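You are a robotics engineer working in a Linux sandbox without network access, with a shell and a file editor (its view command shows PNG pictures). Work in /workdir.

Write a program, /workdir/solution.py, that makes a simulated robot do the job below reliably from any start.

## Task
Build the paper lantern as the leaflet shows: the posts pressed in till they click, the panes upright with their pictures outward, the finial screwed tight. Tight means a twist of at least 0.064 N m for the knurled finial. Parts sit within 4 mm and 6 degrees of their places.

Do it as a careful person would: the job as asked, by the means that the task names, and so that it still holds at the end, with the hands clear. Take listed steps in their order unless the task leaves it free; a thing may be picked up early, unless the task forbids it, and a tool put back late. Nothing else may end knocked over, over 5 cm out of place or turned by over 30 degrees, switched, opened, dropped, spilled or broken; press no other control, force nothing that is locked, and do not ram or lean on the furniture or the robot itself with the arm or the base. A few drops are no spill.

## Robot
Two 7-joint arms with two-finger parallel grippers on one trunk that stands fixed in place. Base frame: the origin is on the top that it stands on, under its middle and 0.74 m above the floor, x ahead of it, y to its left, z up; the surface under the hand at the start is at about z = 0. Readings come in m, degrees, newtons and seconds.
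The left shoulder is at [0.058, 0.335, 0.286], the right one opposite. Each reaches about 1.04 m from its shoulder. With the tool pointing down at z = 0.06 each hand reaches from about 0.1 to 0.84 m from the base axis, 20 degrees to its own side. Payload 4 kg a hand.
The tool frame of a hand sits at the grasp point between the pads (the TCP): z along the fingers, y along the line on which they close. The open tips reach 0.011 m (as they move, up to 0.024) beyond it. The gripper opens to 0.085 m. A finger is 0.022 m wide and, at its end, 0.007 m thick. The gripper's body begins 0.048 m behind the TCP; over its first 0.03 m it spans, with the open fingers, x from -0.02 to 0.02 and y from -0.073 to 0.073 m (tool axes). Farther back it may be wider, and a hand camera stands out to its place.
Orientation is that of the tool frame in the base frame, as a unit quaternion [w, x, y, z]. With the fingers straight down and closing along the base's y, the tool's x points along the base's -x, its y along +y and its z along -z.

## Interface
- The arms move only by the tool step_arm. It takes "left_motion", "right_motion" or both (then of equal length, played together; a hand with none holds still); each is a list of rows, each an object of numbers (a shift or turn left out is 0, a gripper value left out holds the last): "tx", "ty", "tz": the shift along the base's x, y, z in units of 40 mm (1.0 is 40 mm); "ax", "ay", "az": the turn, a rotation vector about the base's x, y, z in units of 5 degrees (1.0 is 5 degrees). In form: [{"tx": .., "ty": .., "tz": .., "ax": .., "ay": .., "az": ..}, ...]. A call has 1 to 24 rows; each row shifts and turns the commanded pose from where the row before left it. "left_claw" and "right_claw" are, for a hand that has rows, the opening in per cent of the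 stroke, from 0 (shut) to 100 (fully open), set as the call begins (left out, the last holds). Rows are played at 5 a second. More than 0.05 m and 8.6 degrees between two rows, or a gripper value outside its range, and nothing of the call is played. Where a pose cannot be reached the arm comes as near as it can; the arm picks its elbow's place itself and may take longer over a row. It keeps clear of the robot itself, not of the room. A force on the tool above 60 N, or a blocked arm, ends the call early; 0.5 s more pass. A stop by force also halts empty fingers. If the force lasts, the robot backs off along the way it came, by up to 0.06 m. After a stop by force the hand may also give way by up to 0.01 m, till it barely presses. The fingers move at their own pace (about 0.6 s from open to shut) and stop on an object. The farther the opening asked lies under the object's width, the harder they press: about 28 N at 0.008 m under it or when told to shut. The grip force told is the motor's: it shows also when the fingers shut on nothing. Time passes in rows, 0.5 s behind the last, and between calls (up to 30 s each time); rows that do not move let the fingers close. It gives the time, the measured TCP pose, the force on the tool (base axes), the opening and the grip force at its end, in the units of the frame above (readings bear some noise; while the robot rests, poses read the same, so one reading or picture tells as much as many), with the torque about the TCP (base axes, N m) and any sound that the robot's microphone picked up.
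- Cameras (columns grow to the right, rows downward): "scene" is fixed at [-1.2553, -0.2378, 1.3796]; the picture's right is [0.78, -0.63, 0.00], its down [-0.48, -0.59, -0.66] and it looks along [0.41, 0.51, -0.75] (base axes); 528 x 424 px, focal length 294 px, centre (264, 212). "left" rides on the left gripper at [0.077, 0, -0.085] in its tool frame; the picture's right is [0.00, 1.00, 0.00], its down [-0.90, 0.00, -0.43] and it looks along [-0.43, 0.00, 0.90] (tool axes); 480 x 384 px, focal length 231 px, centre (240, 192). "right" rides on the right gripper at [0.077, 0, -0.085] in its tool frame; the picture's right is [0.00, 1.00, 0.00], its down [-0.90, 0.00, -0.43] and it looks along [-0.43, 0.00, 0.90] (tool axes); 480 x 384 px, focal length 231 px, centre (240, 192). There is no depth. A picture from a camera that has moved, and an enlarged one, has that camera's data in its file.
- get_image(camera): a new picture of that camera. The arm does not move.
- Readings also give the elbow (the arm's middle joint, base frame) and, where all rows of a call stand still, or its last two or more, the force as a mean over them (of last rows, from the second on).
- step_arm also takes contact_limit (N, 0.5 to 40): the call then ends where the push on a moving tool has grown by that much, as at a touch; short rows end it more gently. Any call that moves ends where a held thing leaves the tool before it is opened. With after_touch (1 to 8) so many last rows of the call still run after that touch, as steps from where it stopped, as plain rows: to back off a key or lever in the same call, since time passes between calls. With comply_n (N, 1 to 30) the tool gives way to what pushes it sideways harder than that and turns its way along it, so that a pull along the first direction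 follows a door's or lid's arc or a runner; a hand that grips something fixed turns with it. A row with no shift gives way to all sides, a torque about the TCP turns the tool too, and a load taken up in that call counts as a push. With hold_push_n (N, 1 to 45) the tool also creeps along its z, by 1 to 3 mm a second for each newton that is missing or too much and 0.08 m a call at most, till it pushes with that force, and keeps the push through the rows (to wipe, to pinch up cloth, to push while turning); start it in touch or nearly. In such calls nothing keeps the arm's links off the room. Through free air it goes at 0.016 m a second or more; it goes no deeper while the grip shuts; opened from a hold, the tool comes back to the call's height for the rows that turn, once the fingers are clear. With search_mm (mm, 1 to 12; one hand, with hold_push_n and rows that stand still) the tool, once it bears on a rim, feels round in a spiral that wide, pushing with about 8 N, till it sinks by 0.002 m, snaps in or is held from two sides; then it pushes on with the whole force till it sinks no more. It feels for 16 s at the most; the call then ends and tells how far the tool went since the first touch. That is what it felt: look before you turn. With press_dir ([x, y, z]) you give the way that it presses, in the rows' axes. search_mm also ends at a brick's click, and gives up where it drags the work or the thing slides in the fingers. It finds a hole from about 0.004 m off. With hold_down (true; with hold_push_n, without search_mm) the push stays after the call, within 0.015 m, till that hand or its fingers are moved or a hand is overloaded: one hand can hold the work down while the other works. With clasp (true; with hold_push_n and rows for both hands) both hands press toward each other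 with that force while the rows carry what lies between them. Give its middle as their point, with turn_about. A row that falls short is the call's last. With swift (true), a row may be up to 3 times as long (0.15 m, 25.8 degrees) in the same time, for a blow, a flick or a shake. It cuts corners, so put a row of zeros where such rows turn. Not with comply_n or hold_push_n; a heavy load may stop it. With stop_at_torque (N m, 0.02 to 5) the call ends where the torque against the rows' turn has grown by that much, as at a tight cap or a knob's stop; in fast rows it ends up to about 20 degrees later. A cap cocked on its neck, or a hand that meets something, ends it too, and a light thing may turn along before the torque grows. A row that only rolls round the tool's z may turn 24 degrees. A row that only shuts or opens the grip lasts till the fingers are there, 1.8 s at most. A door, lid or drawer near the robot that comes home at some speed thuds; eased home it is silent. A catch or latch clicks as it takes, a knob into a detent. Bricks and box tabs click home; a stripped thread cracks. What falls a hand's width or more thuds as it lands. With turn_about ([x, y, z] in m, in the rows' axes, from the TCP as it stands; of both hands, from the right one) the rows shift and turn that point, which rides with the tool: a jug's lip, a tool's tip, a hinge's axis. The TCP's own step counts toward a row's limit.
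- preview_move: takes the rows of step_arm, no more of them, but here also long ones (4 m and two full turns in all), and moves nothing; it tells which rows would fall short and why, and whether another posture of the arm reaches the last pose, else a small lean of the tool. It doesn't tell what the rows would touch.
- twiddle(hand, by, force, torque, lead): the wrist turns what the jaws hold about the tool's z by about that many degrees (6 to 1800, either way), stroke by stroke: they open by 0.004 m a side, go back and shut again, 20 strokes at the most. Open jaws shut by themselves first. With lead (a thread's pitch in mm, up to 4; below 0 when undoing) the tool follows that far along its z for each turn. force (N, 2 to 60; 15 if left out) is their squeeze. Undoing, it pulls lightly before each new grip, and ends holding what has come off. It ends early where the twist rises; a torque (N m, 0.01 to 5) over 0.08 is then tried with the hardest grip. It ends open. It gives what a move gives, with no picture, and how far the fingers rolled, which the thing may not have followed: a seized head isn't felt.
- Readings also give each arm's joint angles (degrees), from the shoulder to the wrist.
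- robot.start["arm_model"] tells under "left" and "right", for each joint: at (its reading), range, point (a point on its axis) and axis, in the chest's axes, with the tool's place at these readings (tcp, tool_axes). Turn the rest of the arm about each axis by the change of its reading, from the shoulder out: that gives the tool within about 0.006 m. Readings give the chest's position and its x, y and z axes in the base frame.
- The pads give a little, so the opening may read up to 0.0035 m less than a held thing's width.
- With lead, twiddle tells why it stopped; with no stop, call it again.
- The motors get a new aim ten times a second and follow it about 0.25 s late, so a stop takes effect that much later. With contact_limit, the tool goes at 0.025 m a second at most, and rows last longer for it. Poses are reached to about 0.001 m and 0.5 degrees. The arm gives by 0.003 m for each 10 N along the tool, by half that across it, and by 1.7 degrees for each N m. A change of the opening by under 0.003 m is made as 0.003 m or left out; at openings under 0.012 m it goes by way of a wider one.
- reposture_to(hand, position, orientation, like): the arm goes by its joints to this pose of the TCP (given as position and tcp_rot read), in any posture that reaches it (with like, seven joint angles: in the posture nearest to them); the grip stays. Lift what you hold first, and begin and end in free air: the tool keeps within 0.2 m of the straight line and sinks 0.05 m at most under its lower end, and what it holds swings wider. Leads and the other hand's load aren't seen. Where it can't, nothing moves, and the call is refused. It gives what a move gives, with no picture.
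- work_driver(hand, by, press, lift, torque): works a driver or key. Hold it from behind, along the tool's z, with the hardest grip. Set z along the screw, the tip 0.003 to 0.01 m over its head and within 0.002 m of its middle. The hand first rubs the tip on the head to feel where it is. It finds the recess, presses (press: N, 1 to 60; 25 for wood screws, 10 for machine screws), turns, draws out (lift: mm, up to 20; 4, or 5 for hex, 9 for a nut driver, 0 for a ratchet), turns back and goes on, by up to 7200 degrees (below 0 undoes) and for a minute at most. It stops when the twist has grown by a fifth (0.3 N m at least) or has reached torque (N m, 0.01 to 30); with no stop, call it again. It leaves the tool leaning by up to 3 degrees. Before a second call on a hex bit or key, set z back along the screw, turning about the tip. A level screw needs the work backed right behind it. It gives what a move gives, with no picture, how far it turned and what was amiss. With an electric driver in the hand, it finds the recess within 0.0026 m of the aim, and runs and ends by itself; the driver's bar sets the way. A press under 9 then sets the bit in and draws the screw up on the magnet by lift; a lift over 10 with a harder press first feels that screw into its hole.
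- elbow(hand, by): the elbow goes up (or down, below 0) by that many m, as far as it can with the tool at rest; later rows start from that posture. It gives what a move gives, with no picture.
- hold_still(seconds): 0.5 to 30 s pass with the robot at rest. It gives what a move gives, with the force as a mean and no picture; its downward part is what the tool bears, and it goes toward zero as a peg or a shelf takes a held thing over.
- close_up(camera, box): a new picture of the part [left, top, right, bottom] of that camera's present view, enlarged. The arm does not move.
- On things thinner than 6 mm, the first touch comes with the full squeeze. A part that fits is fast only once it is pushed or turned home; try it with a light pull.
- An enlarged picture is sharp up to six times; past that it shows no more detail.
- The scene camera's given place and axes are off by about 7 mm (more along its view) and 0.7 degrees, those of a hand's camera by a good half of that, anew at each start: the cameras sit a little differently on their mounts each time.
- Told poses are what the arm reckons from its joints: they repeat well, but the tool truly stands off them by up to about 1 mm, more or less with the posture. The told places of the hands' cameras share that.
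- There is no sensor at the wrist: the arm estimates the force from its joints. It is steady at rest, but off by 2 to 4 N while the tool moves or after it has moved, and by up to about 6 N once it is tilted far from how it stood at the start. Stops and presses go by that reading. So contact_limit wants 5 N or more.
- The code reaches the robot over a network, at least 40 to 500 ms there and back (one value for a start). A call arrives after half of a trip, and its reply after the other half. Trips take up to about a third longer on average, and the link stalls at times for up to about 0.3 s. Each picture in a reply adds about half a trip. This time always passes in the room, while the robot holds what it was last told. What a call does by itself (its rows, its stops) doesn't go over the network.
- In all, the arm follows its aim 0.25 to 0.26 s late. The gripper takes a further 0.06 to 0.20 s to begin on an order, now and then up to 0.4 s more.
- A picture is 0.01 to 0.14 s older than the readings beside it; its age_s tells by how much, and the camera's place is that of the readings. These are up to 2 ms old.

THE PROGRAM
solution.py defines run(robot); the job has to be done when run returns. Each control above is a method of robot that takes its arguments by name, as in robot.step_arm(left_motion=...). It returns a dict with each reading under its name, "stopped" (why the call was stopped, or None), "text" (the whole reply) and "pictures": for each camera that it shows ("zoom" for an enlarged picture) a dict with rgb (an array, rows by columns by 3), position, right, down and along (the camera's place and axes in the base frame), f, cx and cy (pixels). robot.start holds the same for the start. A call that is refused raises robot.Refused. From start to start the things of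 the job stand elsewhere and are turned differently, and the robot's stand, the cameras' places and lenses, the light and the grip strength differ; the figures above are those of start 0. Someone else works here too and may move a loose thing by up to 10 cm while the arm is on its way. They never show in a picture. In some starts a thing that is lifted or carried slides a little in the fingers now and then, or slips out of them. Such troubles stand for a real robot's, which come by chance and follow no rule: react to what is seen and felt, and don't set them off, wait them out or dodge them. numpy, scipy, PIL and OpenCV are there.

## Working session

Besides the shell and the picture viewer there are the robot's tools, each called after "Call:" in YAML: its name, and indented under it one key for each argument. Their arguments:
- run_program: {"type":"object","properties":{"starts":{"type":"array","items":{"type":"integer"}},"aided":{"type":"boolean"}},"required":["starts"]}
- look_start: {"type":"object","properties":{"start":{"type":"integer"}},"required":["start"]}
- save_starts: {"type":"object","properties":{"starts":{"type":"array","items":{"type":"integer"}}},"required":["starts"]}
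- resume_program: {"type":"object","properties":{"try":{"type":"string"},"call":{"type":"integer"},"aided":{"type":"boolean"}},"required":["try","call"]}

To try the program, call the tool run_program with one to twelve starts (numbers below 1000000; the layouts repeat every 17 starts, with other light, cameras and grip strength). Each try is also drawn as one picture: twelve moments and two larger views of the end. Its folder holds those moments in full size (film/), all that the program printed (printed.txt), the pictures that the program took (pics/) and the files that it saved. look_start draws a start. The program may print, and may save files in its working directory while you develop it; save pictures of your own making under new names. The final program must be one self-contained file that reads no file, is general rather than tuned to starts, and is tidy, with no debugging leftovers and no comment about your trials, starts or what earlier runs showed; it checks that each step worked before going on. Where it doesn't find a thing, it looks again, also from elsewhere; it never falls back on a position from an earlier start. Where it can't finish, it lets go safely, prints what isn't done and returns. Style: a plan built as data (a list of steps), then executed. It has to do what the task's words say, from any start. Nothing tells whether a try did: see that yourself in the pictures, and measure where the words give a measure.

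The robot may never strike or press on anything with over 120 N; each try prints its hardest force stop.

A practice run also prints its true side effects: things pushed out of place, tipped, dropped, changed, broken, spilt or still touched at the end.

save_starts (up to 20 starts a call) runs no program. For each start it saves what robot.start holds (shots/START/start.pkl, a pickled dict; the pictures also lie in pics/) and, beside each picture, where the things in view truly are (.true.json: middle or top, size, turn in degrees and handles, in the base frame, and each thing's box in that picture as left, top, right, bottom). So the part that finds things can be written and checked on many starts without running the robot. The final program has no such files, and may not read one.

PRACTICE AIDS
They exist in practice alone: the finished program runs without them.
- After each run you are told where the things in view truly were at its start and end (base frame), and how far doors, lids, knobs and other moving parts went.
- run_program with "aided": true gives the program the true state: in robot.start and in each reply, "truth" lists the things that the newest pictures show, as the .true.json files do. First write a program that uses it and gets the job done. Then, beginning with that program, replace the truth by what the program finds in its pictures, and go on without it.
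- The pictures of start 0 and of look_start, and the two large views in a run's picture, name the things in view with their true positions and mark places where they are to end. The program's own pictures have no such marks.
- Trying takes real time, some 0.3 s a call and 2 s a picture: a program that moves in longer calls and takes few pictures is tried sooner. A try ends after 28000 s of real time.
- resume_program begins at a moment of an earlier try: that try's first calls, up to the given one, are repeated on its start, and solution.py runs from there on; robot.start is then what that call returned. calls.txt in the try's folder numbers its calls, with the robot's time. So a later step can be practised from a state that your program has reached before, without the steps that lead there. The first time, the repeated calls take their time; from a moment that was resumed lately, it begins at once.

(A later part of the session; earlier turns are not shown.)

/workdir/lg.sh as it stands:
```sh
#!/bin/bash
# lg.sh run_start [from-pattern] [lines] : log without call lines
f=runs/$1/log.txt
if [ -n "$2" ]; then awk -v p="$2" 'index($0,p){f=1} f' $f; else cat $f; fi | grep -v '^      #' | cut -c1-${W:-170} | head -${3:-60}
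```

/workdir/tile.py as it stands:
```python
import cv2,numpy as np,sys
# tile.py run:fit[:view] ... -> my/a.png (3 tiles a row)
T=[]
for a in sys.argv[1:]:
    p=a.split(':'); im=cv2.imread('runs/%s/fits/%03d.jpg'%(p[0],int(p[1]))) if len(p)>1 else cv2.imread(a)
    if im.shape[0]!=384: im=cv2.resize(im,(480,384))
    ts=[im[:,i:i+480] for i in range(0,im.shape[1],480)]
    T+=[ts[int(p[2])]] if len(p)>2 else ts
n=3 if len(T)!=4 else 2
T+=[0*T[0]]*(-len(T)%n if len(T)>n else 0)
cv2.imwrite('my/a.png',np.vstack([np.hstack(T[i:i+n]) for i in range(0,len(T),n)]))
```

```bash
cd /workdir; cat src/10_shapes.py
```

```text
# ---------------------------------------------------------------- shapes

class Solid:
    """A convex body. Its paint names the colour that lies within its outline."""

    def __init__(self, corners, paint=None):
        hull = ConvexHull(corners)
        self.corners, self.paint = hull.points[hull.vertices], paint
        self.planes = np.unique(hull.equations.round(7), axis=0)
        face, corner = np.nonzero(hull.neighbors > np.arange(len(hull.neighbors))[:, None])
        self.ends = hull.points[hull.simplices[face[:, None], (corner[:, None] + [1, 2]) % 3]]
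        self.faces = hull.equations[np.stack([face, hull.neighbors[face, corner]], axis=1)]

    def distance(self, points):
        """How far the points lie outside, at least; below 0 inside."""
        return (points @ self.planes[:, :3].T + self.planes[:, 3]).max(axis=-1)

    def entry(self, eye, rays):
        """At which multiple of each ray it enters the body; infinite where it does not."""
        height = self.planes[:, :3] @ eye + self.planes[:, 3]
        slope = rays @ self.planes[:, :3].T
        crossing = -height / np.where(np.abs(slope) < 1e-9, 1e-9, slope)
        falling = slope <= -1e-9
        near = np.where(falling, crossing, -np.inf).max(axis=-1)
        far = np.where(falling, np.inf, crossing).min(axis=-1)
        return np.where((near < far) & (near > 0), near, np.inf)

    def dots(self, spacing):
        """Points along all its edges."""
        lengths = np.linalg.norm(self.ends[:, 1] - self.ends[:, 0], axis=1)
        between = [np.linspace(*ends, math.ceil(length / spacing) + 1)[1:-1]
                   for ends, length in zip(self.ends, lengths)]
        return np.vstack([self.corners] + between)

    def outline(self, eye):
        """The edges that bound the body as seen from the eye."""
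        facing = self.faces[..., :3] @ eye + self.faces[..., 3] > 0
        return self.ends[facing[:, 0] != facing[:, 1]]


def block(x, y, z, paint=None):
    """A box from three ranges in mm; a single number is a half width."""
    ranges = [(-r, r) if np.isscalar(r) else r for r in (x, y, z)]
    return Solid(np.array(list(itertools.product(*ranges))) * MM, paint)


def stack(levels, paint=None, sides=4):
    """A square or round body from (height, half width) levels in mm."""
    angles = np.radians((np.arange(sides) + 0.5) * 360 / sides)
    ring = np.column_stack([np.cos(angles), np.sin(angles)]) / (math.sqrt(0.5) if sides == 4 else 1)
    return Solid([np.append(xy * half, z) * MM for z, half in levels for xy in ring], paint)


def disc(height, radius):
    """A round, flat mark."""
    return stack([(height, radius), (height + 0.05, radius)], sides=24)


def placed(solid, pose):
    return Solid(apply(pose, solid.corners), solid.paint)


def limb(start, end, radius):
    """A round rod between two points."""
    directions = [d for d in itertools.product((-1, 0, 1), repeat=3) if any(d)]
    ball = radius * 1.06 * unit(np.array(directions))
    return Solid(np.vstack([start + ball, end + ball]))


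class Thing(Frame):
    """A rigid thing: its solids, the flat marks on them and after how many degrees it repeats."""

    def __init__(self, name, solids, marks=(), period=360.0):
        super().__init__()
        self.name, self.solids, self.marks, self.period = name, solids, list(marks), period
        self.paint, self.round = solids[0].paint, period == 1
        self.corners = np.vstack([solid.corners for solid in solids])
        self.centre = (self.corners.min(0) + self.corners.max(0)) / 2
        self.radius = np.linalg.norm(self.corners - self.centre, axis=1).max()
        self.rests = [np.eye(4)]
        self.last_seen, self.askew = None, False

    @property
    def extent(self):
        return apply(self.world, self.corners)

    @property
    def middle(self):
        return apply(self.world, self.centre)

    @property
    def holder(self):
        return self.carrier if isinstance(self.carrier, Hand) else None

    @property
    def upright(self):
        return self.world[2, 2] > 0.9

    def forget(self):
        """Gives up the thing's pose; where it was last stays as a hint."""
        if self.pose is not None:
            self.last_seen, self.pose, self.carrier = self.middle * [1, 1, 0], None, None

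    def distance(self, points):
        local = apply(inverse(self.world), points)
        return np.min([solid.distance(local) for solid in self.solids], axis=0)

    def entry(self, eye, rays):
        back = inverse(self.world)
        eye, rays = apply(back, eye), rays @ back[:3, :3].T
        return np.min([solid.entry(eye, rays) for solid in self.solids], axis=0)


@dataclasses.dataclass(eq=False)
class Grasp:
    """A way to hold a part."""

    pose: np.ndarray     # of the tool, in the part's frame
    width: float         # of the part between the pads
    price: float         # 0 for the firmest hold
    clasp: float = 0.0   # the opening to ask for; near the width, the grip is gentle
    plunge: float = 0.0  # how much deeper the fingers feel their way before they shut
    play: float = 0.005  # how much narrower the part may prove, once they are shut

    @property
    def open_width(self):
        return min(self.width + 0.022, STROKE)

    def on(self, part):
        """The tool's pose for taking a part. A round one turns to the pads: they close level."""
        pose = part.world @ self.pose
        if part.holder or not part.round:
            return pose
        skew = wrap(math.degrees(math.atan2(pose[2, 1], pose[2, 2])), 180)
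        pivot = shift(z=tip_reach(self.width) - 5 * MM)
        return pose @ pivot @ turn(x=-np.clip(skew, -15, 15)) @ inverse(pivot)


def grasps_of(width, holds, headings, leans=range(-90, 91, 15), **manner):
    """Grasps from lengths in mm.

    A hold is a point (y, z) that the fingers point at, and the depth by which their tips reach
    beyond it. The first hold is the firmest.
    """
    return [Grasp(shift(0, y * MM, z * MM) @ pointing_down(heading, lean)
                  @ shift(z=depth * MM - tip_reach(width * MM)), width * MM, 0.4 * rank, **manner)
            for heading in headings for lean in leans for rank, (y, z, depth) in enumerate(holds)]


class Part(Thing):
    """A thing to be fitted.

    It has grasps to fit it with, and passing ones that leave those free for the other hand.
    On the table it rests at one of its tilts. It is doubtful while it is not known which way
    round it is, and presumed while it is only thought to have dropped into its place.
    """

    def __init__(self, name, solids, period, tilts, grasps, passing=(), marks=()):
        super().__init__(name, solids, marks, period)
        self.grasps, self.passing = grasps, list(passing)
        self.steep_grasps = [grasp for grasp in grasps if grasp.pose[2, 2] < -0.999]
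        self.rests = [self.resting(tilt) for tilt in tilts]
        self.grasp, self.doubtful, self.presumed = None, False, False

    @property
    def ready(self):
        """Whether a hand holds it as it is to be fitted."""
        return self.holder is not None and self.grasp in self.grasps and not self.doubtful

    def lost_near(self, place):
        return (self.pose is None and self.last_seen is not None
                and np.linalg.norm((self.last_seen - place[:3, 3])[:2]) < 0.015)

    def grounded(self, attitude):
        """The part's pose in some attitude, on the table at the origin."""
        pose = shift(*-apply(attitude, self.centre)) @ attitude
        return raised(pose, -apply(pose, self.corners)[:, 2].min())

    def resting(self, tilt):
        return self.grounded(turn(y=tilt))

    def rough_grasps(self):
        """Grasps from all sides, however the part lies: the jaws turn and centre it."""
        found, floor = [], self.extent[:, 2].min()
        for heading, lean, aside in itertools.product(
                range(0, 360, 15), range(-45, 46, 15), (0.0, -0.015, 0.015)):
            attitude = pointing_down(heading, lean)
            across = (self.extent - self.middle) @ attitude[:3, 1]
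            width = np.ptp(across) + 2 * abs(aside)
            tips = self.middle + (aside + (across.min() + across.max()) / 2) * attitude[:3, 1]
            spare = tips[2] - floor - 11 * MM * abs(attitude[2, 0]) - 3 * MM
            tool = shift(*tips) @ attitude @ shift(z=min(spare, 8 * MM) - tip_reach(0.024))
            found.append(Grasp(inverse(self.world) @ tool, width, abs(aside) / 0.015,
                               clasp=self.grasps[0].clasp, play=width - 15 * MM))
        return found


class Pane(Part):
    """A pane; turned by one of its symmetries it keeps its outline."""

    def __init__(self, picture, paint):
        self.symmetries = [shift(z=52.25 * MM) @ flip @ shift(z=-52.25 * MM)
                           for flip in (turn(), turn(z=180), turn(y=180), turn(x=180))]
        holds = [(0, 90, 14), (10, 90, 14), (-10, 90, 14), (0, 96, 9), (10, 96, 9), (-10, 96, 9)]
        grasps = grasps_of(2.4, holds, (90, -90), range(-60, 61, 15))
        holds = [(0, 52.25 + along, 0) for along in (0, -14, 14, -28, 28)]
        passing = grasps_of(79.2, holds, (0, 180), (-90, 90), clasp=75 * MM, plunge=5 * MM)
        holds = [(28, 52.25, 8), (-28, 52.25, 8)]
        passing += grasps_of(2.4, holds, (90, -90), (-120, -90, -60, 60, 90, 120))
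        upside_down = self.symmetries[3]
        passing += [dataclasses.replace(grasp, pose=upside_down @ grasp.pose) for grasp in grasps]
        solids = [block(1.2, 39.6, (0, 104.5), paint)]
        super().__init__(f"{picture} pane", solids, 180, (90,), grasps, grasps + passing)


def fixed(name, solids, pose=np.eye(4)):
    thing = Thing(name, solids)
    thing.pose = pose
    return thing


# Each part has its origin under its middle. The lantern's x points away from the white mark,
# a pane's x away from its picture.
SOCKETS = [shift(x * MM, y * MM, 14 * MM) for x in (45, -45) for y in (45, -45)]
TEA_LIGHT_PLACE = shift(z=20 * MM)
PANE_PLACES = {side: turn(z=angle) @ shift(-45 * MM, 0, 26 * MM)
               for side, angle in (("front", 0), ("right", 90), ("back", 180), ("left", -90))}
ROOF_PLACE = shift(z=124 * MM)
FINIAL_LOOSE, FINIAL_HOME = shift(z=54 * MM), shift(z=48 * MM)
POST_SLOTS = [shift(x * MM, y * MM, 10 * MM) for x in (30, -30) for y in (30, -30)]
PANE_SLOTS = [shift(x * MM, y * MM, 6 * MM) for x in (39.7, -39.7) for y in (58, -58)]
SQUARE, ROUND = range(0, 360, 90), range(0, 360, 30)


def make_base():
    flat = (26.0, 26.05)
    marks = [block((-65.5, -55.5), 25, flat, "white"), disc(26, 20.5)]
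    marks += [placed(block(6, 6, flat), at_height(socket, 0)) for socket in SOCKETS]
    return Thing("base", [block(66, 66, (0, 26), "brown")], marks, period=90)


def make_post():
    solids = [stack([(12, 9), (110, 9), (118, 7.5)], "dark wood"),
              block(5.5, 5.5, (0, 12), "light wood")]
    grasps = grasps_of(18, [(0, 98, 14), (0, 98, 5), (0, 98, -2)], SQUARE, range(-30, 31, 15))
    holds = [(0, z, depth) for depth in (6, 1) for z in (50, 34, 66, 22)]
    passing = grasps_of(18, holds, SQUARE, (-110, -90, -65, 65, 90, 110))
    return Part("post", solids, 90, (90,), grasps, passing)


def make_tea_light():
    solids = [stack([(0, 19.1), (18.4, 19.1)], "white", 24),
              stack([(18.4, 2.2), (26, 4.9), (38, 0.8)], "brass", 12)]
    grasps = grasps_of(38, [(0, 13, 5.5)], range(0, 360, 15), clasp=33 * MM)
    return Part("tea light", solids, 1, (0, 90, 133), grasps, marks=[disc(18.4, 19.1)])


def make_roof():
    solids = [stack([(12.7, 58.2), (30.5, 16)], "orange"), block(61.8, 61.8, (0, 12.7), "wood"),
              block(15.8, 15.8, (29.5, 48)), stack([(48, 3), (56.5, 3)], "brass", 8)]
    return Part("roof", solids, 90, (0,), grasps_of(32, [(0, 41, 7.5), (0, 41, 4)], SQUARE))


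def make_finial():
    solids = [stack([(0, 11.75), (15.2, 11.75)], "brass", 24),
              stack([(16, 3.5), (22.5, 6.7), (26, 5.7), (31.8, 0.9)], "brass", 16)]
    grasps = grasps_of(24, [(0, 8, 5.5), (0, 13, 3.5), (0, 9, 1.5)], ROUND)
    return Part("finial", solids, 1, (0, 90, 121), grasps, marks=[disc(15.2, 11.25)])


def make_post_rack():
    return Thing("post rack", [block(52, 52, (0, 22), "light wood")], period=90)


def make_pane_rack():
    return Thing("pane rack", [block(58, 108, (0, 22), "light wood")], period=180)


def make_leaflet():
    corners = [(x, y, z) for y in (-210, 210) for x, z in ((-96, 0), (96, 0), (0, 265))]
    return Thing("leaflet", [Solid(np.array(corners) * MM, "paper")], period=180)


def make_mast():
    return fixed("mast", [stack([(0, 54), (80, 54)], sides=12), block((-120, 78), 30, (75, 118)),
                          block(22, 22, (100, 1000))])


def tip_reach(opening):
    """How far the finger tips reach beyond the TCP."""
    return float(np.interp(opening, [0, 0.02, 0.039, 0.06, STROKE], [24, 24, 22.4, 18.5, 11])) * MM


def gripper(opening):
    """The gripper's solids in the tool frame; the first two are its finger tips."""
    half, tip = opening / 2 / MM, tip_reach(opening) / MM
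    knuckle = 61 + 13 * opening / STROKE
    finger = [(11, half, tip), (11, half + 7.5, tip), (11, half + 14, tip - 18),
              (11, half, tip - 38), (11, half + 14, tip - 38)]
    link = [(14, half + 4, tip - 36), (14, half + 17, tip - 30), (20, half + 33, tip - 46),
            (20, knuckle, -60), (20, knuckle, -95), (20, 10, -95), (20, 10, -55)]
    solids = [Solid([np.array([sx * x, sy * y, z]) * MM for x, y, z in part for sx in (-1, 1)])
              for part in (finger, link) for sy in (-1, 1)]
    return solids + [block(20, 38, (-80, -48)), stack([(-78, 39), (-170, 46)], sides=12),
                     block((-53, -35), 18, (-120, -80)), block((62, 98), 14, (-120, -79)),
                     block((30, 76), 46, (-156, -124))]


@functools.cache
def gripper_dots(millimetres):
    """Points all over the hand at an opening, and the room that each of them wants."""
    solids = gripper(millimetres * MM) + [stack([(-170, 47), (-350, 47)], sides=10)]
    tips = np.vstack([solid.dots(5 * MM) for solid in solids[:2]])
    rest = np.vstack([solid.dots(11 * MM) for solid in solids[2:]])
    return np.vstack([tips, rest]), np.repeat([1.2 * MM, 5 * MM], [len(tips), len(rest)])


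def room(points, obstacles):
    """How far each point is from the table and from the nearest obstacle."""
    gaps = points[:, 2].copy()
    for thing in obstacles:
        near = np.linalg.norm(points - thing.middle, axis=1) < thing.radius + 0.06
        if near.any():
            gaps[near] = np.minimum(gaps[near], thing.distance(points[near]))
    return gaps


def clearance(pose, opening, obstacles):
    """The room to spare around the whole hand, and around all but its finger tips."""
    points, wanted = gripper_dots(round(opening / MM))
    spare = room(apply(pose, points), obstacles) - wanted
    return spare.min(), spare[wanted > 2 * MM].min()
```

```bash
cd /workdir; cat o_lost.py | head -80; sed -n 225,240p runs/028_start209/log.txt | cut -c1-220; ls runs/028_start209/pics | sed -n 60,90p; ls runs/028_start209
```

```text
# offline cases of dropped parts
import glob,pickle,numpy as np,cv2,time,sys,re,os,json
exec(''.join(open(f).read() for f in sorted(glob.glob('src/*.py'))))
import off
class Fake:
    class Refused(Exception): pass
    def __init__(s,start): s.start=start
def job_at(name,step):
    job=Job(Fake(pickle.load(open('shots/800/start.pkl','rb'))))
    st=pickle.load(open('runs/%s/state_%02d.pkl'%(name,step),'rb'))
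    things=[job.base,job.leaflet,job.post_rack,job.pane_rack,*job.parts]; by={t.name:t for t in things[:4]}
    for i,t in enumerate(things):
        t.pose,c=st['things'][i]; t.carrier=by.get(c)
    return job
def views_of(name,ns):
    r=off.Run(name); out=[]
    for n in ns:
        v=r.view(n); out.append(View(off.picture(r.pic[n]),Frame(v.lens.pose),[fixed('g',gripper(v.opening),v.tool)],v.table_tint))
    return out,r
def sheet(views,thing,others,name='my/a.png'):
    ims=[]
    for v in views:
        im=v.rgb[...,::-1].astype(np.uint8).copy(); o=Outline(v,thing,others,3*MM)
        if o.count:
            for p,w in zip(o.pixels,o.match(.4*MM)[1]):
                x,y=np.rint(p).astype(int); im[y:y+2,x:x+2]=(0,255,0) if w>.2 else (255,0,255)
        ims.append(im)
    return ims
def ps(T): return '(%.1f %.1f %.1f|az%.1f t%.1f)'%(*(T[:3,3]*1000),azimuth(T[:3,2]),angle_between(T[:3,2],UP))
if __name__=='__main__':
    for name in('023_start156','023_start157','023_start161','023_start162','023_start163'):
        r=off.Run(name); L=open(r.dir+'/log.txt').read().split('\n')
        print(name,[(l.split()[1:5],l.split()[-1]) for l in L if l.startswith('STEP')][-2:],[(n,os.path.basename(f)[4]) for n,f in r.pic.items()][-26:] if name!='023_start161' else [(n,os.path.basename(f)[4]) for n,f in r.pic.items() if 380<n<450])
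    for name,ns,pts in(('023_start157',[215],[]),):
        pass
      #217 t343.7 step r n7  P[257.1, -37.8, 293.3] F[-0.3, -0.4, 0.6] w18.1/39 J18,35,-75,90,33,97,-5 
   fit049 t344 base 0.93 (301.7 1.2 1.6|y-0.0 t0.2) post 0.82  post 0.89  post 0.45  | base[-0.5,0.1,0,0,0,-0.5] cpu0.1
      #219 t349.4 step r n24 {'contact_limit': 8.0} P[257.7, -37.9, 175.6] F[0.7, -0.4, 0.2] w18.1/39 J21,44,-69,102,41,82,-13 
      #220 t350.4 step r n2 {'contact_limit': 8.0} P[257.3, -37.3, 166.2] F[0.4, -0.8, -0.2] w18.1/39 J21,44,-68,103,42,80,-13 
      #221 t351.1 step r n1  P[257.4, -37.5, 166.3] F[0.4, -0.9, -0.2] w18.1/39 J21,44,-68,103,42,80,-13 
      #224 t355.3 step l n16 {'left_claw': 100.0} P[407.8, -38.0, 320.4] F[0.9, 0.1, -0.7] w85.1/0 J35,37,-12,54,-3,100,-46 
   meas050 t355 post 0.84 (259.2 -44.0 44.5|y90.3 t0.8) 0.84/0.76/0.81/0.66/0.67 inhand [0.2, 1.5, -1.4] [-0.4, -0.5, 0.0] base (305.9 1.8 1.6|y0.5 t0.2) views 2
      #226 t358.0 step r n4  P[259.9, -39.2, 152.0] F[0.1, 0.0, 0.3] w18.1/39 J21,45,-67,105,43,78,-14 
      #227 t359.0 step r n2  P[259.3, -38.5, 152.2] F[0.5, -0.1, -0.2] w18.1/39 J21,45,-67,104,43,78,-14 
   home_in [-0.7  0.8 -0.3] -> [-0.1  0.1 -0.5] ang 0.48
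      #228 t360.4 step r n6 {'contact_limit': 6.0} P[259.0, -38.2, 149.8] F[0.3, -0.6, 0.1] w18.1/39 J21,45,-67,105,43,77,-14 stopped in row 3 (right hand): the force on the tool changed by as much as was asked; the comm
      #229 t361.8 step r n4 {'hold_push_n': 8} P[259.1, -38.0, 149.8] F[-0.1, -0.6, 7.3] w18.1/38 J21,45,-67,104,43,77,-14 
      #230 t378.6 step r n4 {'hold_push_n': 12, 'search_mm': 3} P[259.5, -35.6, 148.6] F[-1.8, -2.6, 11.1] w18.1/39 J23,44,-64,104,41,76,-12 the right tool went since the first touch: [0.0003, 0.0024, -0.0011]
   TROUBLE t379 the post does not find its socket
      #232 t381.2 step r n10  P[260.1, -35.5, 278.7] F[-0.4, 0.3, -0.8] w18.1/39 J18,34,-71,91,32,93,-2 
      #234 t382.4 step r n2  P[260.4, -38.3, 291.6] F[0.1, -0.9, -0.4] w18.1/39 J18,33,-72,90,32,95,-2 
144_zoom.png
147_zoom.json
147_zoom.png
152_zoom.json
152_zoom.png
167_zoom.json
167_zoom.png
170_zoom.json
170_zoom.png
176_zoom.json
176_zoom.png
181_zoom.json
181_zoom.png
185_zoom.json
185_zoom.png
203_zoom.json
203_zoom.png
206_zoom.json
206_zoom.png
212_zoom.json
212_zoom.png
217_zoom.json
217_zoom.png
223_zoom.json
223_zoom.png
240_zoom.json
240_zoom.png
244_zoom.json
244_zoom.png
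250_zoom.json
250_zoom.png
calls.txt
film
film.png
fits
log.txt
pics
printed.txt
solution.py
state_00.pkl
state_01.pkl
state_02.pkl
state_03.pkl
state_04.pkl
state_05.pkl
state_06.pkl
state_07.pkl
state_08.pkl
state_09.pkl
state_19.pkl
state_21.pkl
terrain.png
truth.pkl
```

```bash
cd /workdir; W=200 ./lg.sh 028_start218 'STEP spoil finial' 110
```

```text
STEP spoil finial t715 call 474
   grasp finial right pick (440.9 -409.2 25.9|y-30.0 t180.0) strain 0.40 place (440.9 -409.2 175.9|y-30.0 t180.0) strain 0.00 cpu0.3
   fit089 t723 finial 0.73 (440.5 -408.9 -0.3|y0.0 t0.0) | finia[-0.4,0.4,-0.1,0,0,0] cpu0.0
   home_in [-0.1 -0.1  0.2] -> [-0.1 -0.1  0.2] ang 0.19
   fit090 t727 finial 0.90 (439.6 -408.4 -0.1|y0.0 t0.0) | finia[-0.8,0.5,0.2,0,0,0] cpu0.0
   DROP finial (276.7 -90.0 171.6|y66.3 t39.0)
STEP standing the finial up t739 call 491
   track091 t746 finial 0.80 (370.9 -113.6 -2.2|y-165.0 t3.0) [ 371. -113.   14.] r0.22 views 2 call 497 cpu1.4 true []
   search finial (370.7 -112.8 0.0|y0.0 t0.0) 0.64
   search finial (359.0 -115.2 11.6|y8.7 t90.0) 0.55
   search finial (370.9 -105.4 18.2|y80.8 t121.0) 0.69
   fit092 t757 finial 0.84 (369.4 -112.7 0.1|y0.0 t0.0) | finia[-1.4,0.1,0.1,0,0,0] cpu0.1
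   fit093 t757 finial 0.39 (361.1 -113.7 11.5|y7.2 t90.0) | finia[2.2,1.1,-0.1,0,0,-1.5] cpu0.1
   fit094 t757 finial 0.52 (372.5 -105.2 17.8|y85.1 t121.0) | finia[2.7,0,-0.4,0,0,4.2] cpu0.1
STEP spoil finial t757 call 504
   grasp finial left pick (369.4 -112.7 26.3|y-90.0 t180.0) strain 0.00 place (369.4 -112.7 176.3|y-90.0 t180.0) strain 0.00 cpu1.1
   fit095 t770 finial 0.83 (369.7 -110.7 -0.1|y0.0 t0.0) | finia[0.3,2.0,-0.1,0,0,0] cpu0.0
   home_in [-0.7  1.2 -1.1] -> [ 0.3 -0.2  0.1] ang 0.20
   fit096 t776 finial 0.93 (369.6 -110.0 0.0|y0.0 t0.0) | finia[0,0.7,0.1,0,0,0] cpu0.0
   DROP finial (391.0 47.9 170.2|y118.6 t33.9)
STEP standing the finial up t792 call 523
   track097 t802 finial 0.92 (357.9 -3.7 33.9|y3.7 t86.5) [357.  12.  35.] r0.22 views 2 call 530 cpu1.3 true [([0.356, 0.012, 0.038], 90)]
   search finial (384.8 10.1 0.0|y0.0 t0.0) 0.23
   search finial (400.6 6.6 11.6|y174.4 t90.0) -0.01
   search finial (397.6 24.8 18.2|y20.0 t121.0) -0.01
   fit098 t811 finial 0.14 (378.6 11.4 0.0|y0.0 t0.0) | finia[-6.2,1.2,0,0,0,0] cpu0.1
   track099 t815 finial 0.93 (356.8 -3.6 37.8|y161.4 t89.6) [356.  12.  38.] r0.06 views 3 call 539 cpu2.5 true [([0.356, 0.012, 0.038], 90)]
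  > stand_aside finial t815
   TROUBLE t815 no hand can take the finial where it is
  > lay_aside finial t815
   TROUBLE t815 no hand can take the finial where it is
  > fish_out finial t815
   grasp finial left pick (366.4 27.1 55.6|y0.0 t150.0) strain 0.00 place (350.2 474.8 29.4|y0.0 t150.0) strain 0.00 cpu3.2
   fit100 t831 finial 0.89 (360.4 -3.5 40.5|y-114.5 t91.4) | finia[2.9,0,2.2,-1.8,-0.3,2.5] cpu0.0
   home_in [-0.6  0.1 -0.1] -> [-0.6  0.1 -0.1] ang 0.26
   fit101 t835 finial 0.85 (357.8 -3.4 39.0|y-6.7 t90.1) | finia[-1.7,0.2,-1.1,1.4,-1.3,-3.2] cpu0.0
   TROUBLE t843 the finial has left the fingers
   track102 t851 finial 0.83 (364.6 2.5 41.7|y-77.9 t115.9) [351.   8.  35.] r0.22 views 2 call 556 cpu1.3 true [([0.35, 0.008, 0.037], 90)]
   search finial (381.4 8.0 0.0|y0.0 t0.0) -0.04
   search finial (386.1 23.2 11.6|y-107.1 t90.0) -0.01
   search finial (394.9 6.5 18.2|y-6.1 t121.0) -0.00
   track103 t867 finial 0.72 (350.9 8.1 37.5|y174.5 t91.0) [366.   3.  37.] r0.06 views 3 call 565 cpu2.4 true [([0.35, 0.008, 0.037], 90)]
  > stand_aside finial t867
   TROUBLE t867 no hand can take the finial where it is
  > lay_aside finial t867
   TROUBLE t867 no hand can take the finial where it is
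  > fish_out finial t867
   grasp finial left pick (376.1 5.6 55.0|y-0.0 t150.0) strain 0.00 place (347.5 467.6 29.4|y30.0 t150.0) strain 0.00 cpu2.3
   fit104 t882 finial 0.80 (348.9 8.3 36.3|y64.5 t89.9) | finia[-2.0,0.1,-0.9,0.4,-1.3,-0.4] cpu0.0
   home_in [0.6 0.1 0.4] -> [0.6 0.1 0.4] ang 0.21
   fit105 t886 finial 0.87 (346.8 7.4 36.6|y64.3 t89.8) | finia[-1.8,-0.1,0.4,0.9,-0.5,3.1] cpu0.0
   search finial (328.0 458.0 0.0|y0.0 t0.0) 0.59
   search finial (340.9 461.6 11.6|y-159.4 t90.0) 0.85
   search finial (333.2 452.4 18.2|y-58.3 t121.0) 0.79
   fit106 t906 finial 0.48 (329.7 456.9 -0.3|y0.0 t0.0) | finia[1.7,-1.1,-0.3,0,0,0] cpu0.1
   fit107 t906 finial 0.91 (341.4 460.3 11.9|y-167.1 t90.0) | finia[-0.1,0.8,0.3,0,0,-7.7] cpu0.1
   fit108 t906 finial 0.49 (339.2 453.4 17.8|y-58.1 t121.0) | finia[6.0,0.9,-0.4,0,0,0.2] cpu0.1
  > stand_aside finial t906
   TROUBLE t906 no hand can take the finial where it is
  > lay_aside finial t906
   TROUBLE t906 no hand can take the finial where it is
  > fish_out finial t906
   grasp finial left pick (330.5 457.7 29.2|y15.0 t165.0) strain 0.00 place (384.5 180.9 28.9|y15.0 t165.0) strain 0.00 cpu0.3
   fit109 t914 finial 0.97 (341.8 460.4 12.0|y-167.3 t90.0) | finia[0.4,0.1,0,0,0,-0.2] cpu0.0
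   home_in [-0.1  0.2  0.8] -> [-0.1  0.2  0.8] ang 0.20
   fit110 t918 finial 0.95 (340.9 460.2 11.9|y-166.8 t90.0) | finia[-0.9,-0.3,-0.1,0,0,0.5] cpu0.0
   search finial (382.0 182.0 0.0|y0.0 t0.0) 0.62
   search finial (395.6 183.3 11.6|y-168.2 t90.0) 0.89
   search finial (387.2 174.4 18.2|y-58.3 t121.0) 0.77
   fit111 t936 finial 0.61 (384.0 181.0 0.2|y0.0 t0.0) | finia[2.0,-1.0,0.2,0,0,0] cpu0.1
   fit112 t936 finial 0.92 (394.5 183.6 11.9|y-166.8 t90.0) | finia[-1.0,0,0.3,0,0,1.4] cpu0.1
   fit113 t936 finial 0.54 (391.5 176.2 17.8|y-65.2 t121.0) | finia[5.7,2.6,-0.4,0,0,-6.9] cpu0.1
  > stand_aside finial t936
   TROUBLE t936 no hand can take the finial where it is
  > lay_aside finial t936
   grasp finial right pick (386.7 181.8 30.1|y13.2 t180.0) strain 0.00 place (490.0 -487.9 29.8|y-90.0 t180.0) strain 0.00 cpu0.1
   fit114 t954 finial 0.93 (394.5 183.0 12.1|y-165.8 t90.0) | finia[0,-0.9,0.1,0,0,1.0] cpu0.0
   home_in [-0.5  0.1 -0.5] -> [-0.5  0.1 -0.5] ang 0.36
   fit115 t957 finial 0.96 (394.0 182.8 12.2|y-165.7 t90.0) | finia[-0.4,-0.2,0.1,0,0,0] cpu0.0
   search finial (488.0 -484.0 0.0|y0.0 t0.0) 0.68
   search finial (489.6 -495.8 11.6|y95.9 t90.0) 0.87
   search finial (482.4 -484.0 18.2|y180.0 t121.0) 0.81
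   fit116 t978 finial 0.45 (489.1 -488.8 0.1|y0.0 t0.0) | finia[1.1,-4.8,0.1,0,0,0] cpu0.1
   fit117 t978 finial 0.90 (489.0 -496.2 11.9|y89.9 t90.0) | finia[1.0,-0.3,0.2,0,0,-6.0] cpu0.1
   fit118 t978 finial 0.33 (479.4 -484.3 18.1|y177.4 t121.0) | finia[-3.0,-0.9,0,0,0,-2.6] cpu0.1
  > stand_aside finial t978
   grasp finial right pick (489.0 -468.9 26.1|y89.9 t135.0) strain 0.00 place (435.7 160.0 27.3|y-0.0 t135.0) strain 0.37 cpu1.3
   fit119 t984 finial 0.95 (489.3 -499.0 11.8|y90.0 t90.0) | finia[0.3,-2.8,-0.1,0,0,0.1] cpu0.0
   home_in [0.2 0.6 0.7] -> [0.2 0.6 0.7] ang 0.26
   fit120 t988 finial 0.97 (488.9 -498.0 13.0|y88.3 t90.0) | finia[0.1,1.0,1.2,0,0,-1.7] cpu0.0
   search finial (448.0 160.0 0.0|y0.0 t0.0) 0.75
   search finial (451.6 150.2 11.6|y95.9 t90.0) 0.64
   search finial (457.6 160.5 18.2|y-6.1 t121.0) 0.77
   fit121 t1019 finial 0.80 (449.8 160.0 -0.2|y0.0 t0.0) | finia[1.8,0,-0.2,0,0,0] cpu0.1
   fit122 t1019 finial 0.33 (452.1 151.9 11.6|y103.2 t90.0) | finia[-1.5,1.4,-0.1,0,0,7.3] cpu0.1
   fit123 t1019 finial 0.40 (460.0 158.4 18.1|y-10.4 t121.0) | finia[2.6,-1.2,-0.1,0,0,-4.3] cpu0.1
STEP spoil finial t1019 call 652
   grasp finial left pick (449.8 160.0 25.9|y-60.0 t180.0) strain 0.23 place (449.8 160.0 175.9|y-60.0 t180.0) strain 0.00 cpu0.3
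   fit124 t1022 finial 0.73 (449.5 160.6 -0.4|y0.0 t0.0) | finia[-0.3,0.7,-0.1,0,0,0] cpu0.0
   home_in [ 0.1  0.2 -0.5] -> [ 0.1  0.2 -0.5] ang 0.30
   fit125 t1026 finial 0.85 (449.0 161.1 -0.2|y0.0 t0.0) | finia[-0.5,0.5,0.1,0,0,0] cpu0.0
   DROP finial (343.6 94.1 171.2|y69.6 t45.7)
STEP standing the finial up t1038 call 667
   track126 t1044 finial 0.64 (467.7 -101.4 15.6|y1.2 t74.2) [ 470. -117.   20.] r0.22 views 2 call 673 cpu1.2 true [([0.472, -0.113, 0.012], 90)]
   search finial (469.8 -114.6 0.0|y0.0 t0.0) 0.59
   search finial (458.1 -115.0 11.6|y8.7 t90.0) 0.70
   search finial (467.1 -119.4 18.2|y-110.4 t121.0) 0.70
   fit127 t1065 finial 0.53 (468.9 -115.1 -0.1|y0.0 t0.0) | finia[-0.9,-0.5,-0.1,0,0,0] cpu0.1
   fit128 t1065 finial 0.89 (456.7 -115.2 12.0|y7.0 t90.0) | finia[-1.4,-0.7,0.3,0,0,-1.7] cpu0.1
   fit129 t1065 finial 0.35 (468.6 -123.3 18.1|y-101.7 t121.0) | finia[-0.5,-3.4,-0.1,0,0,8.8] cpu0.1
```

```bash
cd /workdir; W=190 ./lg.sh 028_start218 'fit129' 120 | grep -v "search\|home_in"; cat runs/028_start218/printed.txt
```

```text
   fit129 t1065 finial 0.35 (468.6 -123.3 18.1|y-101.7 t121.0) | finia[-0.5,-3.4,-0.1,0,0,8.8] cpu0.1
  > stand_aside finial t1065
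   TROUBLE t1065 no hand can take the finial where it is
  > lay_aside finial t1065
   TROUBLE t1065 no hand can take the finial where it is
  > fish_out finial t1065
   grasp finial left pick (474.4 -125.8 29.2|y-150.0 t165.0) strain 0.00 place (392.5 181.9 28.9|y-60.0 t165.0) strain 0.00 cpu2.4
   fit130 t1087 finial 0.96 (456.9 -113.8 12.0|y5.9 t90.0) | finia[0.2,1.1,0,0,0,-1.1] cpu0.0
   fit131 t1091 finial 0.96 (457.5 -113.3 12.1|y5.6 t90.0) | finia[0.6,0.4,0.1,0,0,-0.3] cpu0.0
   TROUBLE t1097 the fingers missed the finial
   track132 t1113 finial 0.59 (459.3 -127.1 25.0|y80.0 t116.2) [ 466. -140.   18.] r0.22 views 2 call 708 cpu1.3 true [([0.466, -0.129, 0.012], 90)]
   fit133 t1120 finial 0.47 (464.8 -136.8 0.0|y0.0 t0.0) | finia[-1.0,-15.1,0,0,0,0] cpu0.1
   fit134 t1120 finial 0.93 (452.5 -137.8 11.8|y32.7 t90.0) | finia[0.1,-1.4,0.2,0,0,6.5] cpu0.1
   fit135 t1120 finial 0.63 (458.9 -126.9 18.2|y102.8 t121.0) | finia[-1.9,-2.4,0,0,0,4.6] cpu0.1
  > stand_aside finial t1120
   TROUBLE t1120 no hand can take the finial where it is
  > lay_aside finial t1120
   TROUBLE t1120 no hand can take the finial where it is
  > fish_out finial t1120
   TROUBLE t1120 no hand can take the finial where it is
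   TROUBLE t1120 no hand gets at the finial
   track136 t1139 finial 0.51 (475.3 -136.6 19.8|y-92.8 t105.1) [ 460. -133.   16.] r0.22 views 2 call 723 cpu1.3 true [([0.466, -0.129, 0.012], 90)]
   fit137 t1146 finial 0.95 (453.2 -138.3 12.0|y33.0 t90.0) | finia[0.1,-0.7,0.3,0,0,6.9] cpu0.1
   fit138 t1146 finial 0.55 (458.9 -128.7 18.0|y91.5 t121.0) | finia[-3.1,-3.4,-0.2,0,0,-6.7] cpu0.1
  > stand_aside finial t1146
   TROUBLE t1146 no hand can take the finial where it is
  > lay_aside finial t1146
   TROUBLE t1146 no hand can take the finial where it is
  > fish_out finial t1146
   TROUBLE t1146 no hand can take the finial where it is
   TROUBLE t1146 no hand gets at the finial
   track139 t1165 finial 0.56 (471.7 -137.5 23.4|y-114.3 t92.2) [ 457. -131.   23.] r0.22 views 2 call 738 cpu1.2 true [([0.466, -0.129, 0.012], 90)]
   fit140 t1173 finial 0.94 (453.1 -138.2 11.9|y33.0 t90.0) | finia[1.1,-0.8,0.2,0,0,6.8] cpu0.1
   fit141 t1173 finial 0.44 (458.6 -127.5 18.0|y101.2 t121.0) | finia[-0.1,-2.1,-0.2,0,0,2.9] cpu0.1
  > stand_aside finial t1173
   TROUBLE t1173 no hand can take the finial where it is
  > lay_aside finial t1173
   TROUBLE t1173 no hand can take the finial where it is
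  > fish_out finial t1173
   TROUBLE t1173 no hand can take the finial where it is
   TROUBLE t1173 no hand gets at the finial
   track142 t1192 finial 0.62 (449.9 -142.2 14.4|y130.9 t92.7) [ 462. -132.   14.] r0.22 views 2 call 753 cpu1.2 true [([0.466, -0.129, 0.012], 90)]
   fit143 t1199 finial 0.95 (453.2 -138.2 12.0|y32.9 t90.0) | finia[0.6,-1.9,0.4,0,0,6.8] cpu0.1
   fit144 t1199 finial 0.37 (465.6 -140.1 18.2|y-49.7 t121.0) | finia[-1.1,-6.0,0,0,0,-8.8] cpu0.1
  > stand_aside finial t1199
   TROUBLE t1199 no hand can take the finial where it is
  > lay_aside finial t1199
   TROUBLE t1199 no hand can take the finial where it is
  > fish_out finial t1199
   TROUBLE t1199 no hand can take the finial where it is
   TROUBLE t1199 no hand gets at the finial
   track145 t1218 finial 0.41 (451.4 -133.8 22.9|y119.6 t96.0) [ 467. -129.   21.] r0.22 views 2 call 768 cpu1.3 true [([0.466, -0.129, 0.012], 90)]
   fit146 t1225 finial 0.95 (453.1 -138.3 11.9|y33.0 t90.0) | finia[-0.1,-0.5,0.3,0,0,6.8] cpu0.1
   fit147 t1225 finial 0.50 (458.0 -125.4 17.7|y102.1 t121.0) | finia[-1.7,-1.6,-0.5,0,0,12.6] cpu0.1
  > stand_aside finial t1225
   TROUBLE t1225 no hand can take the finial where it is
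  > lay_aside finial t1225
   TROUBLE t1225 no hand can take the finial where it is
  > fish_out finial t1225
   TROUBLE t1225 no hand can take the finial where it is
   TROUBLE t1225 no hand gets at the finial
   track148 t1244 finial 0.53 (454.2 -140.8 21.9|y123.3 t95.0) [ 467. -132.   21.] r0.22 views 2 call 783 cpu1.4 true [([0.466, -0.129, 0.012], 90)]
   fit149 t1256 finial 0.44 (475.6 -131.6 11.6|y180.0 t90.0) | finia[-3.7,-5.7,-0.1,0,0,-11.9] cpu0.1
   fit150 t1256 finial 0.44 (455.2 -141.3 18.3|y-121.1 t121.0) | finia[-1.2,-7.7,0.1,0,0,-19.3] cpu0.1
   track151 t1264 finial 0.96 (452.5 -138.1 12.7|y123.4 t90.2) [ 466. -130.   13.] r0.06 views 3 call 794 cpu2.9 true [([0.466, -0.129, 0.012], 90)]
  > stand_aside finial t1264
   TROUBLE t1264 no hand can take the finial where it is
  > lay_aside finial t1264
   TROUBLE t1264 no hand can take the finial where it is
  > fish_out finial t1264
   TROUBLE t1264 no hand can take the finial where it is
   TROUBLE t1264 no hand gets at the finial
   track152 t1287 finial 0.59 (453.0 -141.8 22.7|y134.5 t94.6) [ 466. -133.   21.] r0.22 views 2 call 803 cpu1.5 true [([0.466, -0.129, 0.012], 90)]
   fit153 t1294 finial 0.23 (468.9 -120.5 -0.0|y0.0 t0.0) | finia[2.9,0.2,0,0,0,0] cpu0.1
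   fit154 t1294 finial 0.94 (453.0 -137.7 11.8|y32.7 t90.0) | finia[0.4,-0.4,0.2,0,0,6.5] cpu0.1
   fit155 t1294 finial 0.57 (459.3 -126.9 18.2|y103.1 t121.0) | finia[-1.7,-1.4,0,0,0,4.8] cpu0.1
  > stand_aside finial t1294
   TROUBLE t1294 no hand can take the finial where it is
  > lay_aside finial t1294
   TROUBLE t1294 no hand can take the finial where it is
  > fish_out finial t1294
   TROUBLE t1294 no hand can take the finial where it is
   TROUBLE t1294 no hand gets at the finial
   track156 t1314 finial 0.53 (463.8 -138.9 9.8|y-11.8 t19.8) [ 462. -134.   25.] r0.22 views 2 call 818 cpu1.4 true [([0.466, -0.129, 0.012], 90)]
   fit157 t1327 finial 0.44 (475.4 -132.0 11.5|y178.7 t90.0) | finia[-2.7,-5.9,-0.1,0,0,-21.9] cpu0.1
   fit158 t1327 finial 0.45 (455.1 -142.3 18.5|y-119.6 t121.0) | finia[-2.4,-8.7,0.3,0,0,-17.9] cpu0.1
   track159 t1336 finial 0.62 (458.7 -138.9 5.3|y178.4 t34.3) [ 459. -130.   18.] r0.06 views 3 call 829 cpu2.6 true [([0.466, -0.129, 0.012], 90)]
  > stand_aside finial t1336
   TROUBLE t1336 no hand can take the finial where it is
  > lay_aside finial t1336
   TROUBLE t1336 no hand can take the finial where it is
  > fish_out finial t1336
   grasp finial left pick (468.8 -146.3 34.1|y-150.0 t180.0) strain 0.00 place (459.4 143.7 35.4|y-150.0 t180.0) strain 0.17 cpu2.4
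   fit160 t1361 finial 0.56 (458.0 -138.7 4.9|y174.8 t35.5) | finia[1.1,0.1,-0.5,-0.2,5.6,-3.5] cpu0.0
setting in the tea light: the tea light is not seen in its place
setting in the tea light: the tea light is not seen in its place
standing the finial up: the finial has left the fingers
standing the finial up: the fingers missed the finial
standing the finial up: no hand gets at the finial
standing the finial up: no hand gets at the finial
standing the finial up: no hand gets at the finial
standing the finial up: no hand gets at the finial
standing the finial up: no hand gets at the finial
standing the finial up: no hand gets at the finial
standing the finial up: no hand gets at the finial
standing the finial up: the finial has left the fingers
standing the finial up: no hand gets at the finial
Not done: standing the finial up; spoil finial; standing the finial up
```

```bash
cd /workdir; python3 tile.py 028_start218:131 028_start218:134 028_start218:100 028_start218:101 028_start218:160
```

```text
(no output)
```

View /workdir/my/a.png

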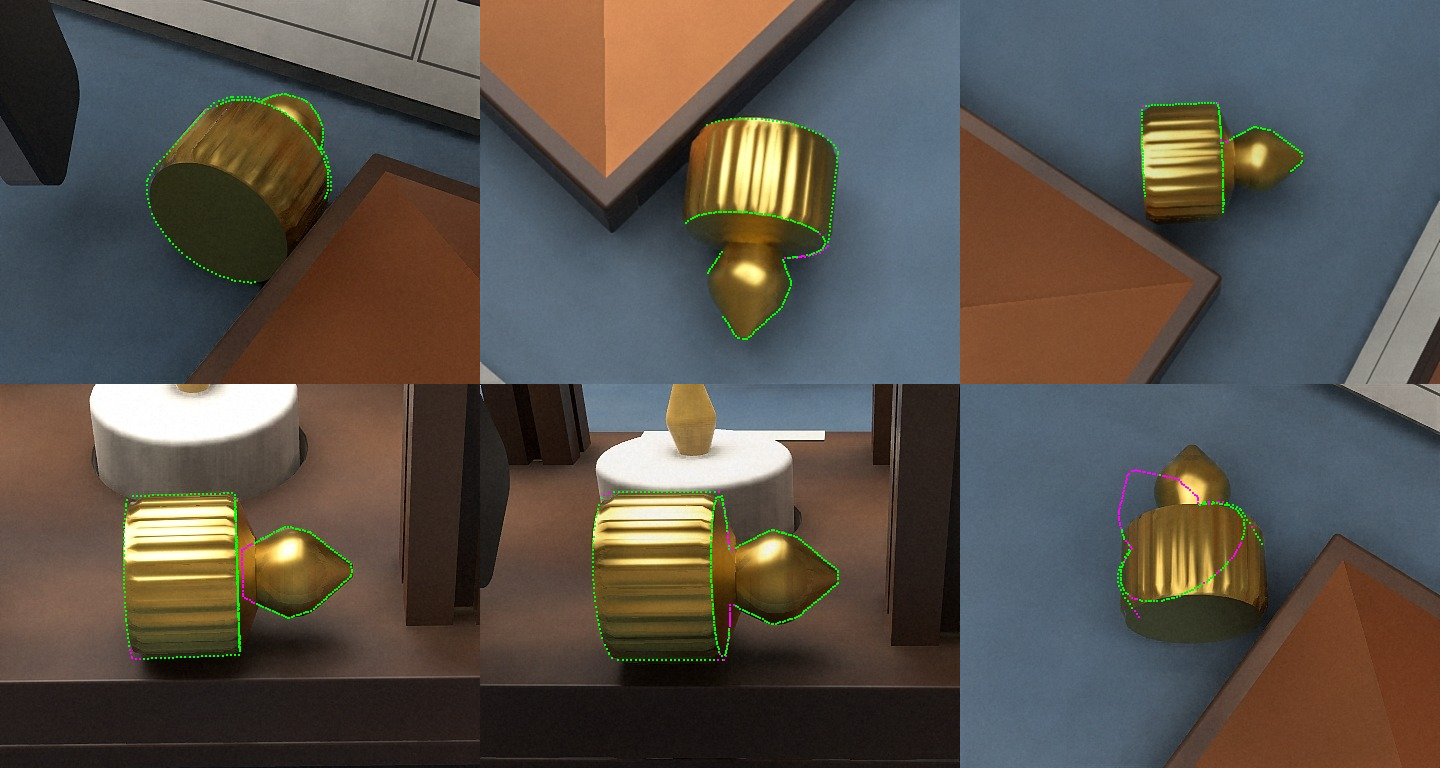

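```bash
cd /workdir; grep -n "drag_clear finial\|drag_clear tea" runs/*/log.txt | head; cat o_slips.py; for f in runs/0[12][0-9]_*/printed.txt; do if grep -q "finial has left\|finial.*left the tool" $f; then echo "$f: $(grep -c DROP ${f%printed.txt}log.txt) $(tail -1 $f | cut -c1-80)"; fi; done
```

```text
runs/025_start178/log.txt:292:  > drag_clear tea light t477
runs/025_start178/log.txt:321:  > drag_clear tea light t554
runs/025_start178/log.txt:348:  > drag_clear tea light t623
runs/025_start178/log.txt:375:  > drag_clear tea light t689
runs/025_start178/log.txt:403:  > drag_clear tea light t756
runs/025_start178/log.txt:428:  > drag_clear tea light t811
runs/025_start178/log.txt:456:  > drag_clear tea light t878
runs/025_start178/log.txt:486:  > drag_clear tea light t955
runs/025_start178/log.txt:516:  > drag_clear tea light t1031
runs/025_start178/log.txt:544:  > drag_clear tea light t1098
import glob,re,pickle,sys
for f in sorted(glob.glob('runs/0*/log.txt')):
    if int(f[5:8])<int(sys.argv[1]): continue
    L=open(f).read().split('\n')
    for i,l in enumerate(L):
        if 'has left the fingers' in l and not any('DROP' in x for x in L[i-4:i]):
            calls=[x for x in L[:i] if x.lstrip().startswith('#') and ' step ' in x]
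            g=max(k for k,x in enumerate(calls) if re.search(r"_claw': (0.0|3\d\.\d|8\d\.\d)\} ",x) and ' n4 ' in x)
            def tp(x): return float(re.search(r' t([\d.]+)',x)[1]),[round(v) for v in eval(re.search(r'P(\[.*?\])',x)[1])]
            h=calls[g].split()[3]; own=[x for x in calls[g:] if x.split()[3]==h]
            print(f[5:-8],l.split('the ')[1][:10],'grasp',tp(calls[g]),'lost +%.1fs'%(tp(calls[-1])[0]-tp(calls[g])[0]),'call',len(own)-1,tp(calls[-1])[1],re.search(r' n\d+',calls[-1])[0],(re.search(r'in row \d+',calls[-1]) or [''])[0])
runs/015_start121/printed.txt: 0 Not done: standing the finial up
runs/020_start139/printed.txt: 0 Not done: putting on the finial; screwing the finial tight; standing clear
runs/020_start144/printed.txt: 0 Not done: setting in the tea light; finding the panes; sliding in the house pane
runs/024_start163/printed.txt: 3 Not done: sliding in the moon pane; sliding in the tree pane; sliding in the sta
runs/025_start174/printed.txt: 4 The lantern is built.
runs/025_start180/printed.txt: 4 The lantern is built.
runs/026_start206/printed.txt: 0 The lantern is built.
runs/027_start207/printed.txt: 4 The lantern is built.
runs/027_start209/printed.txt: 4 The lantern is built.
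runs/027_start210/printed.txt: 4 The lantern is built.
runs/027_start211/printed.txt: 4 The lantern is built.
runs/027_start214/printed.txt: 4 Not done: putting on the finial; screwing the finial tight; standing clear
runs/027_start216/printed.txt: 4 The lantern is built.
runs/027_start217/printed.txt: 4 The lantern is built.
runs/028_start218/printed.txt: 6 Not done: standing the finial up; spoil finial; standing the finial up
```

```bash
cd /workdir; for f in runs/02[0-7]_*/printed.txt; do echo "$(echo $f | cut -c6-17) D$(grep -c DROP ${f%printed.txt}log.txt) n$(wc -l < $f) $(tail -1 $f | cut -c1-70)"; done
```

```text
020_start124 D0 n1 The lantern is built.
020_start138 D0 n1 The lantern is built.
020_start139 D0 n7 Not done: putting on the finial; screwing the finial tight; standing c
020_start143 D0 n2 The lantern is built.
020_start144 D0 n7 Not done: setting in the tea light; finding the panes; sliding in the 
020_start149 D0 n1 The lantern is built.
020_start153 D0 n1 The lantern is built.
020_start157 D0 n6 Not done: sliding in the moon pane; sliding in the tree pane; sliding 
021_start144 D n9 42 0.0424 0.1 [-0.8, 1.2, 1.9] []
022_start144 D n5 31 0.0372 21.8 [0.3219, -0.3014, 0.0308] []
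023_start156 D1 n8 Not done: pressing in post 3; pressing in post 4; setting in the tea l
023_start157 D1 n8 Not done: pressing in post 4; setting in the tea light; finding the pa
023_start161 D2 n8 Not done: sliding in the house pane; sliding in the moon pane; sliding
023_start162 D1 n6 Not done: pressing in post 3; pressing in post 4; setting in the tea l
023_start163 D1 n6 Not done: pressing in post 4; setting in the tea light; finding the pa
023_start165 D0 n6 Not done: finding the posts; standing the finial up; pressing in post 
024_start156 D3 n6 The lantern is built.
024_start161 D4 n13 Not done: sliding in the moon pane; sliding in the tree pane; sliding 
024_start162 D4 n7 The lantern is built.
024_start163 D3 n25 Not done: sliding in the moon pane; sliding in the tree pane; sliding 
024_start165 D4 n7 The lantern is built.
025_start174 D4 n5 The lantern is built.
025_start178 D1 n15 Not done: setting in the tea light; finding the panes; sliding in the 
025_start179 D3 n13 Not done: putting on the roof; putting on the finial; screwing the fin
025_start180 D4 n5 The lantern is built.
025_start184 D2 n24 Not done: sliding in the star pane; putting on the roof; putting on th
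025_start186 D1 n12 Not done: setting in the tea light; finding the panes; sliding in the 
026_start191 D0 n1 The lantern is built.
026_start195 D0 n2 The lantern is built.
026_start196 D0 n3 The lantern is built.
026_start201 D0 n1 The lantern is built.
026_start203 D0 n1 The lantern is built.
026_start204 D0 n1 The lantern is built.
026_start205 D0 n3 The lantern is built.
026_start206 D0 n2 The lantern is built.
027_start207 D4 n9 The lantern is built.
027_start209 D4 n6 The lantern is built.
027_start210 D4 n7 The lantern is built.
027_start211 D4 n7 The lantern is built.
027_start214 D4 n16 Not done: putting on the finial; screwing the finial tight; standing c
027_start215 D1 n11 Not done: setting in the tea light; finding the panes; sliding in the 
027_start216 D4 n6 The lantern is built.
027_start217 D4 n6 The lantern is built.grep: runs/021_start144/log.txt: No such file or directory
grep: runs/022_start144/log.txt: No such file or directory
```

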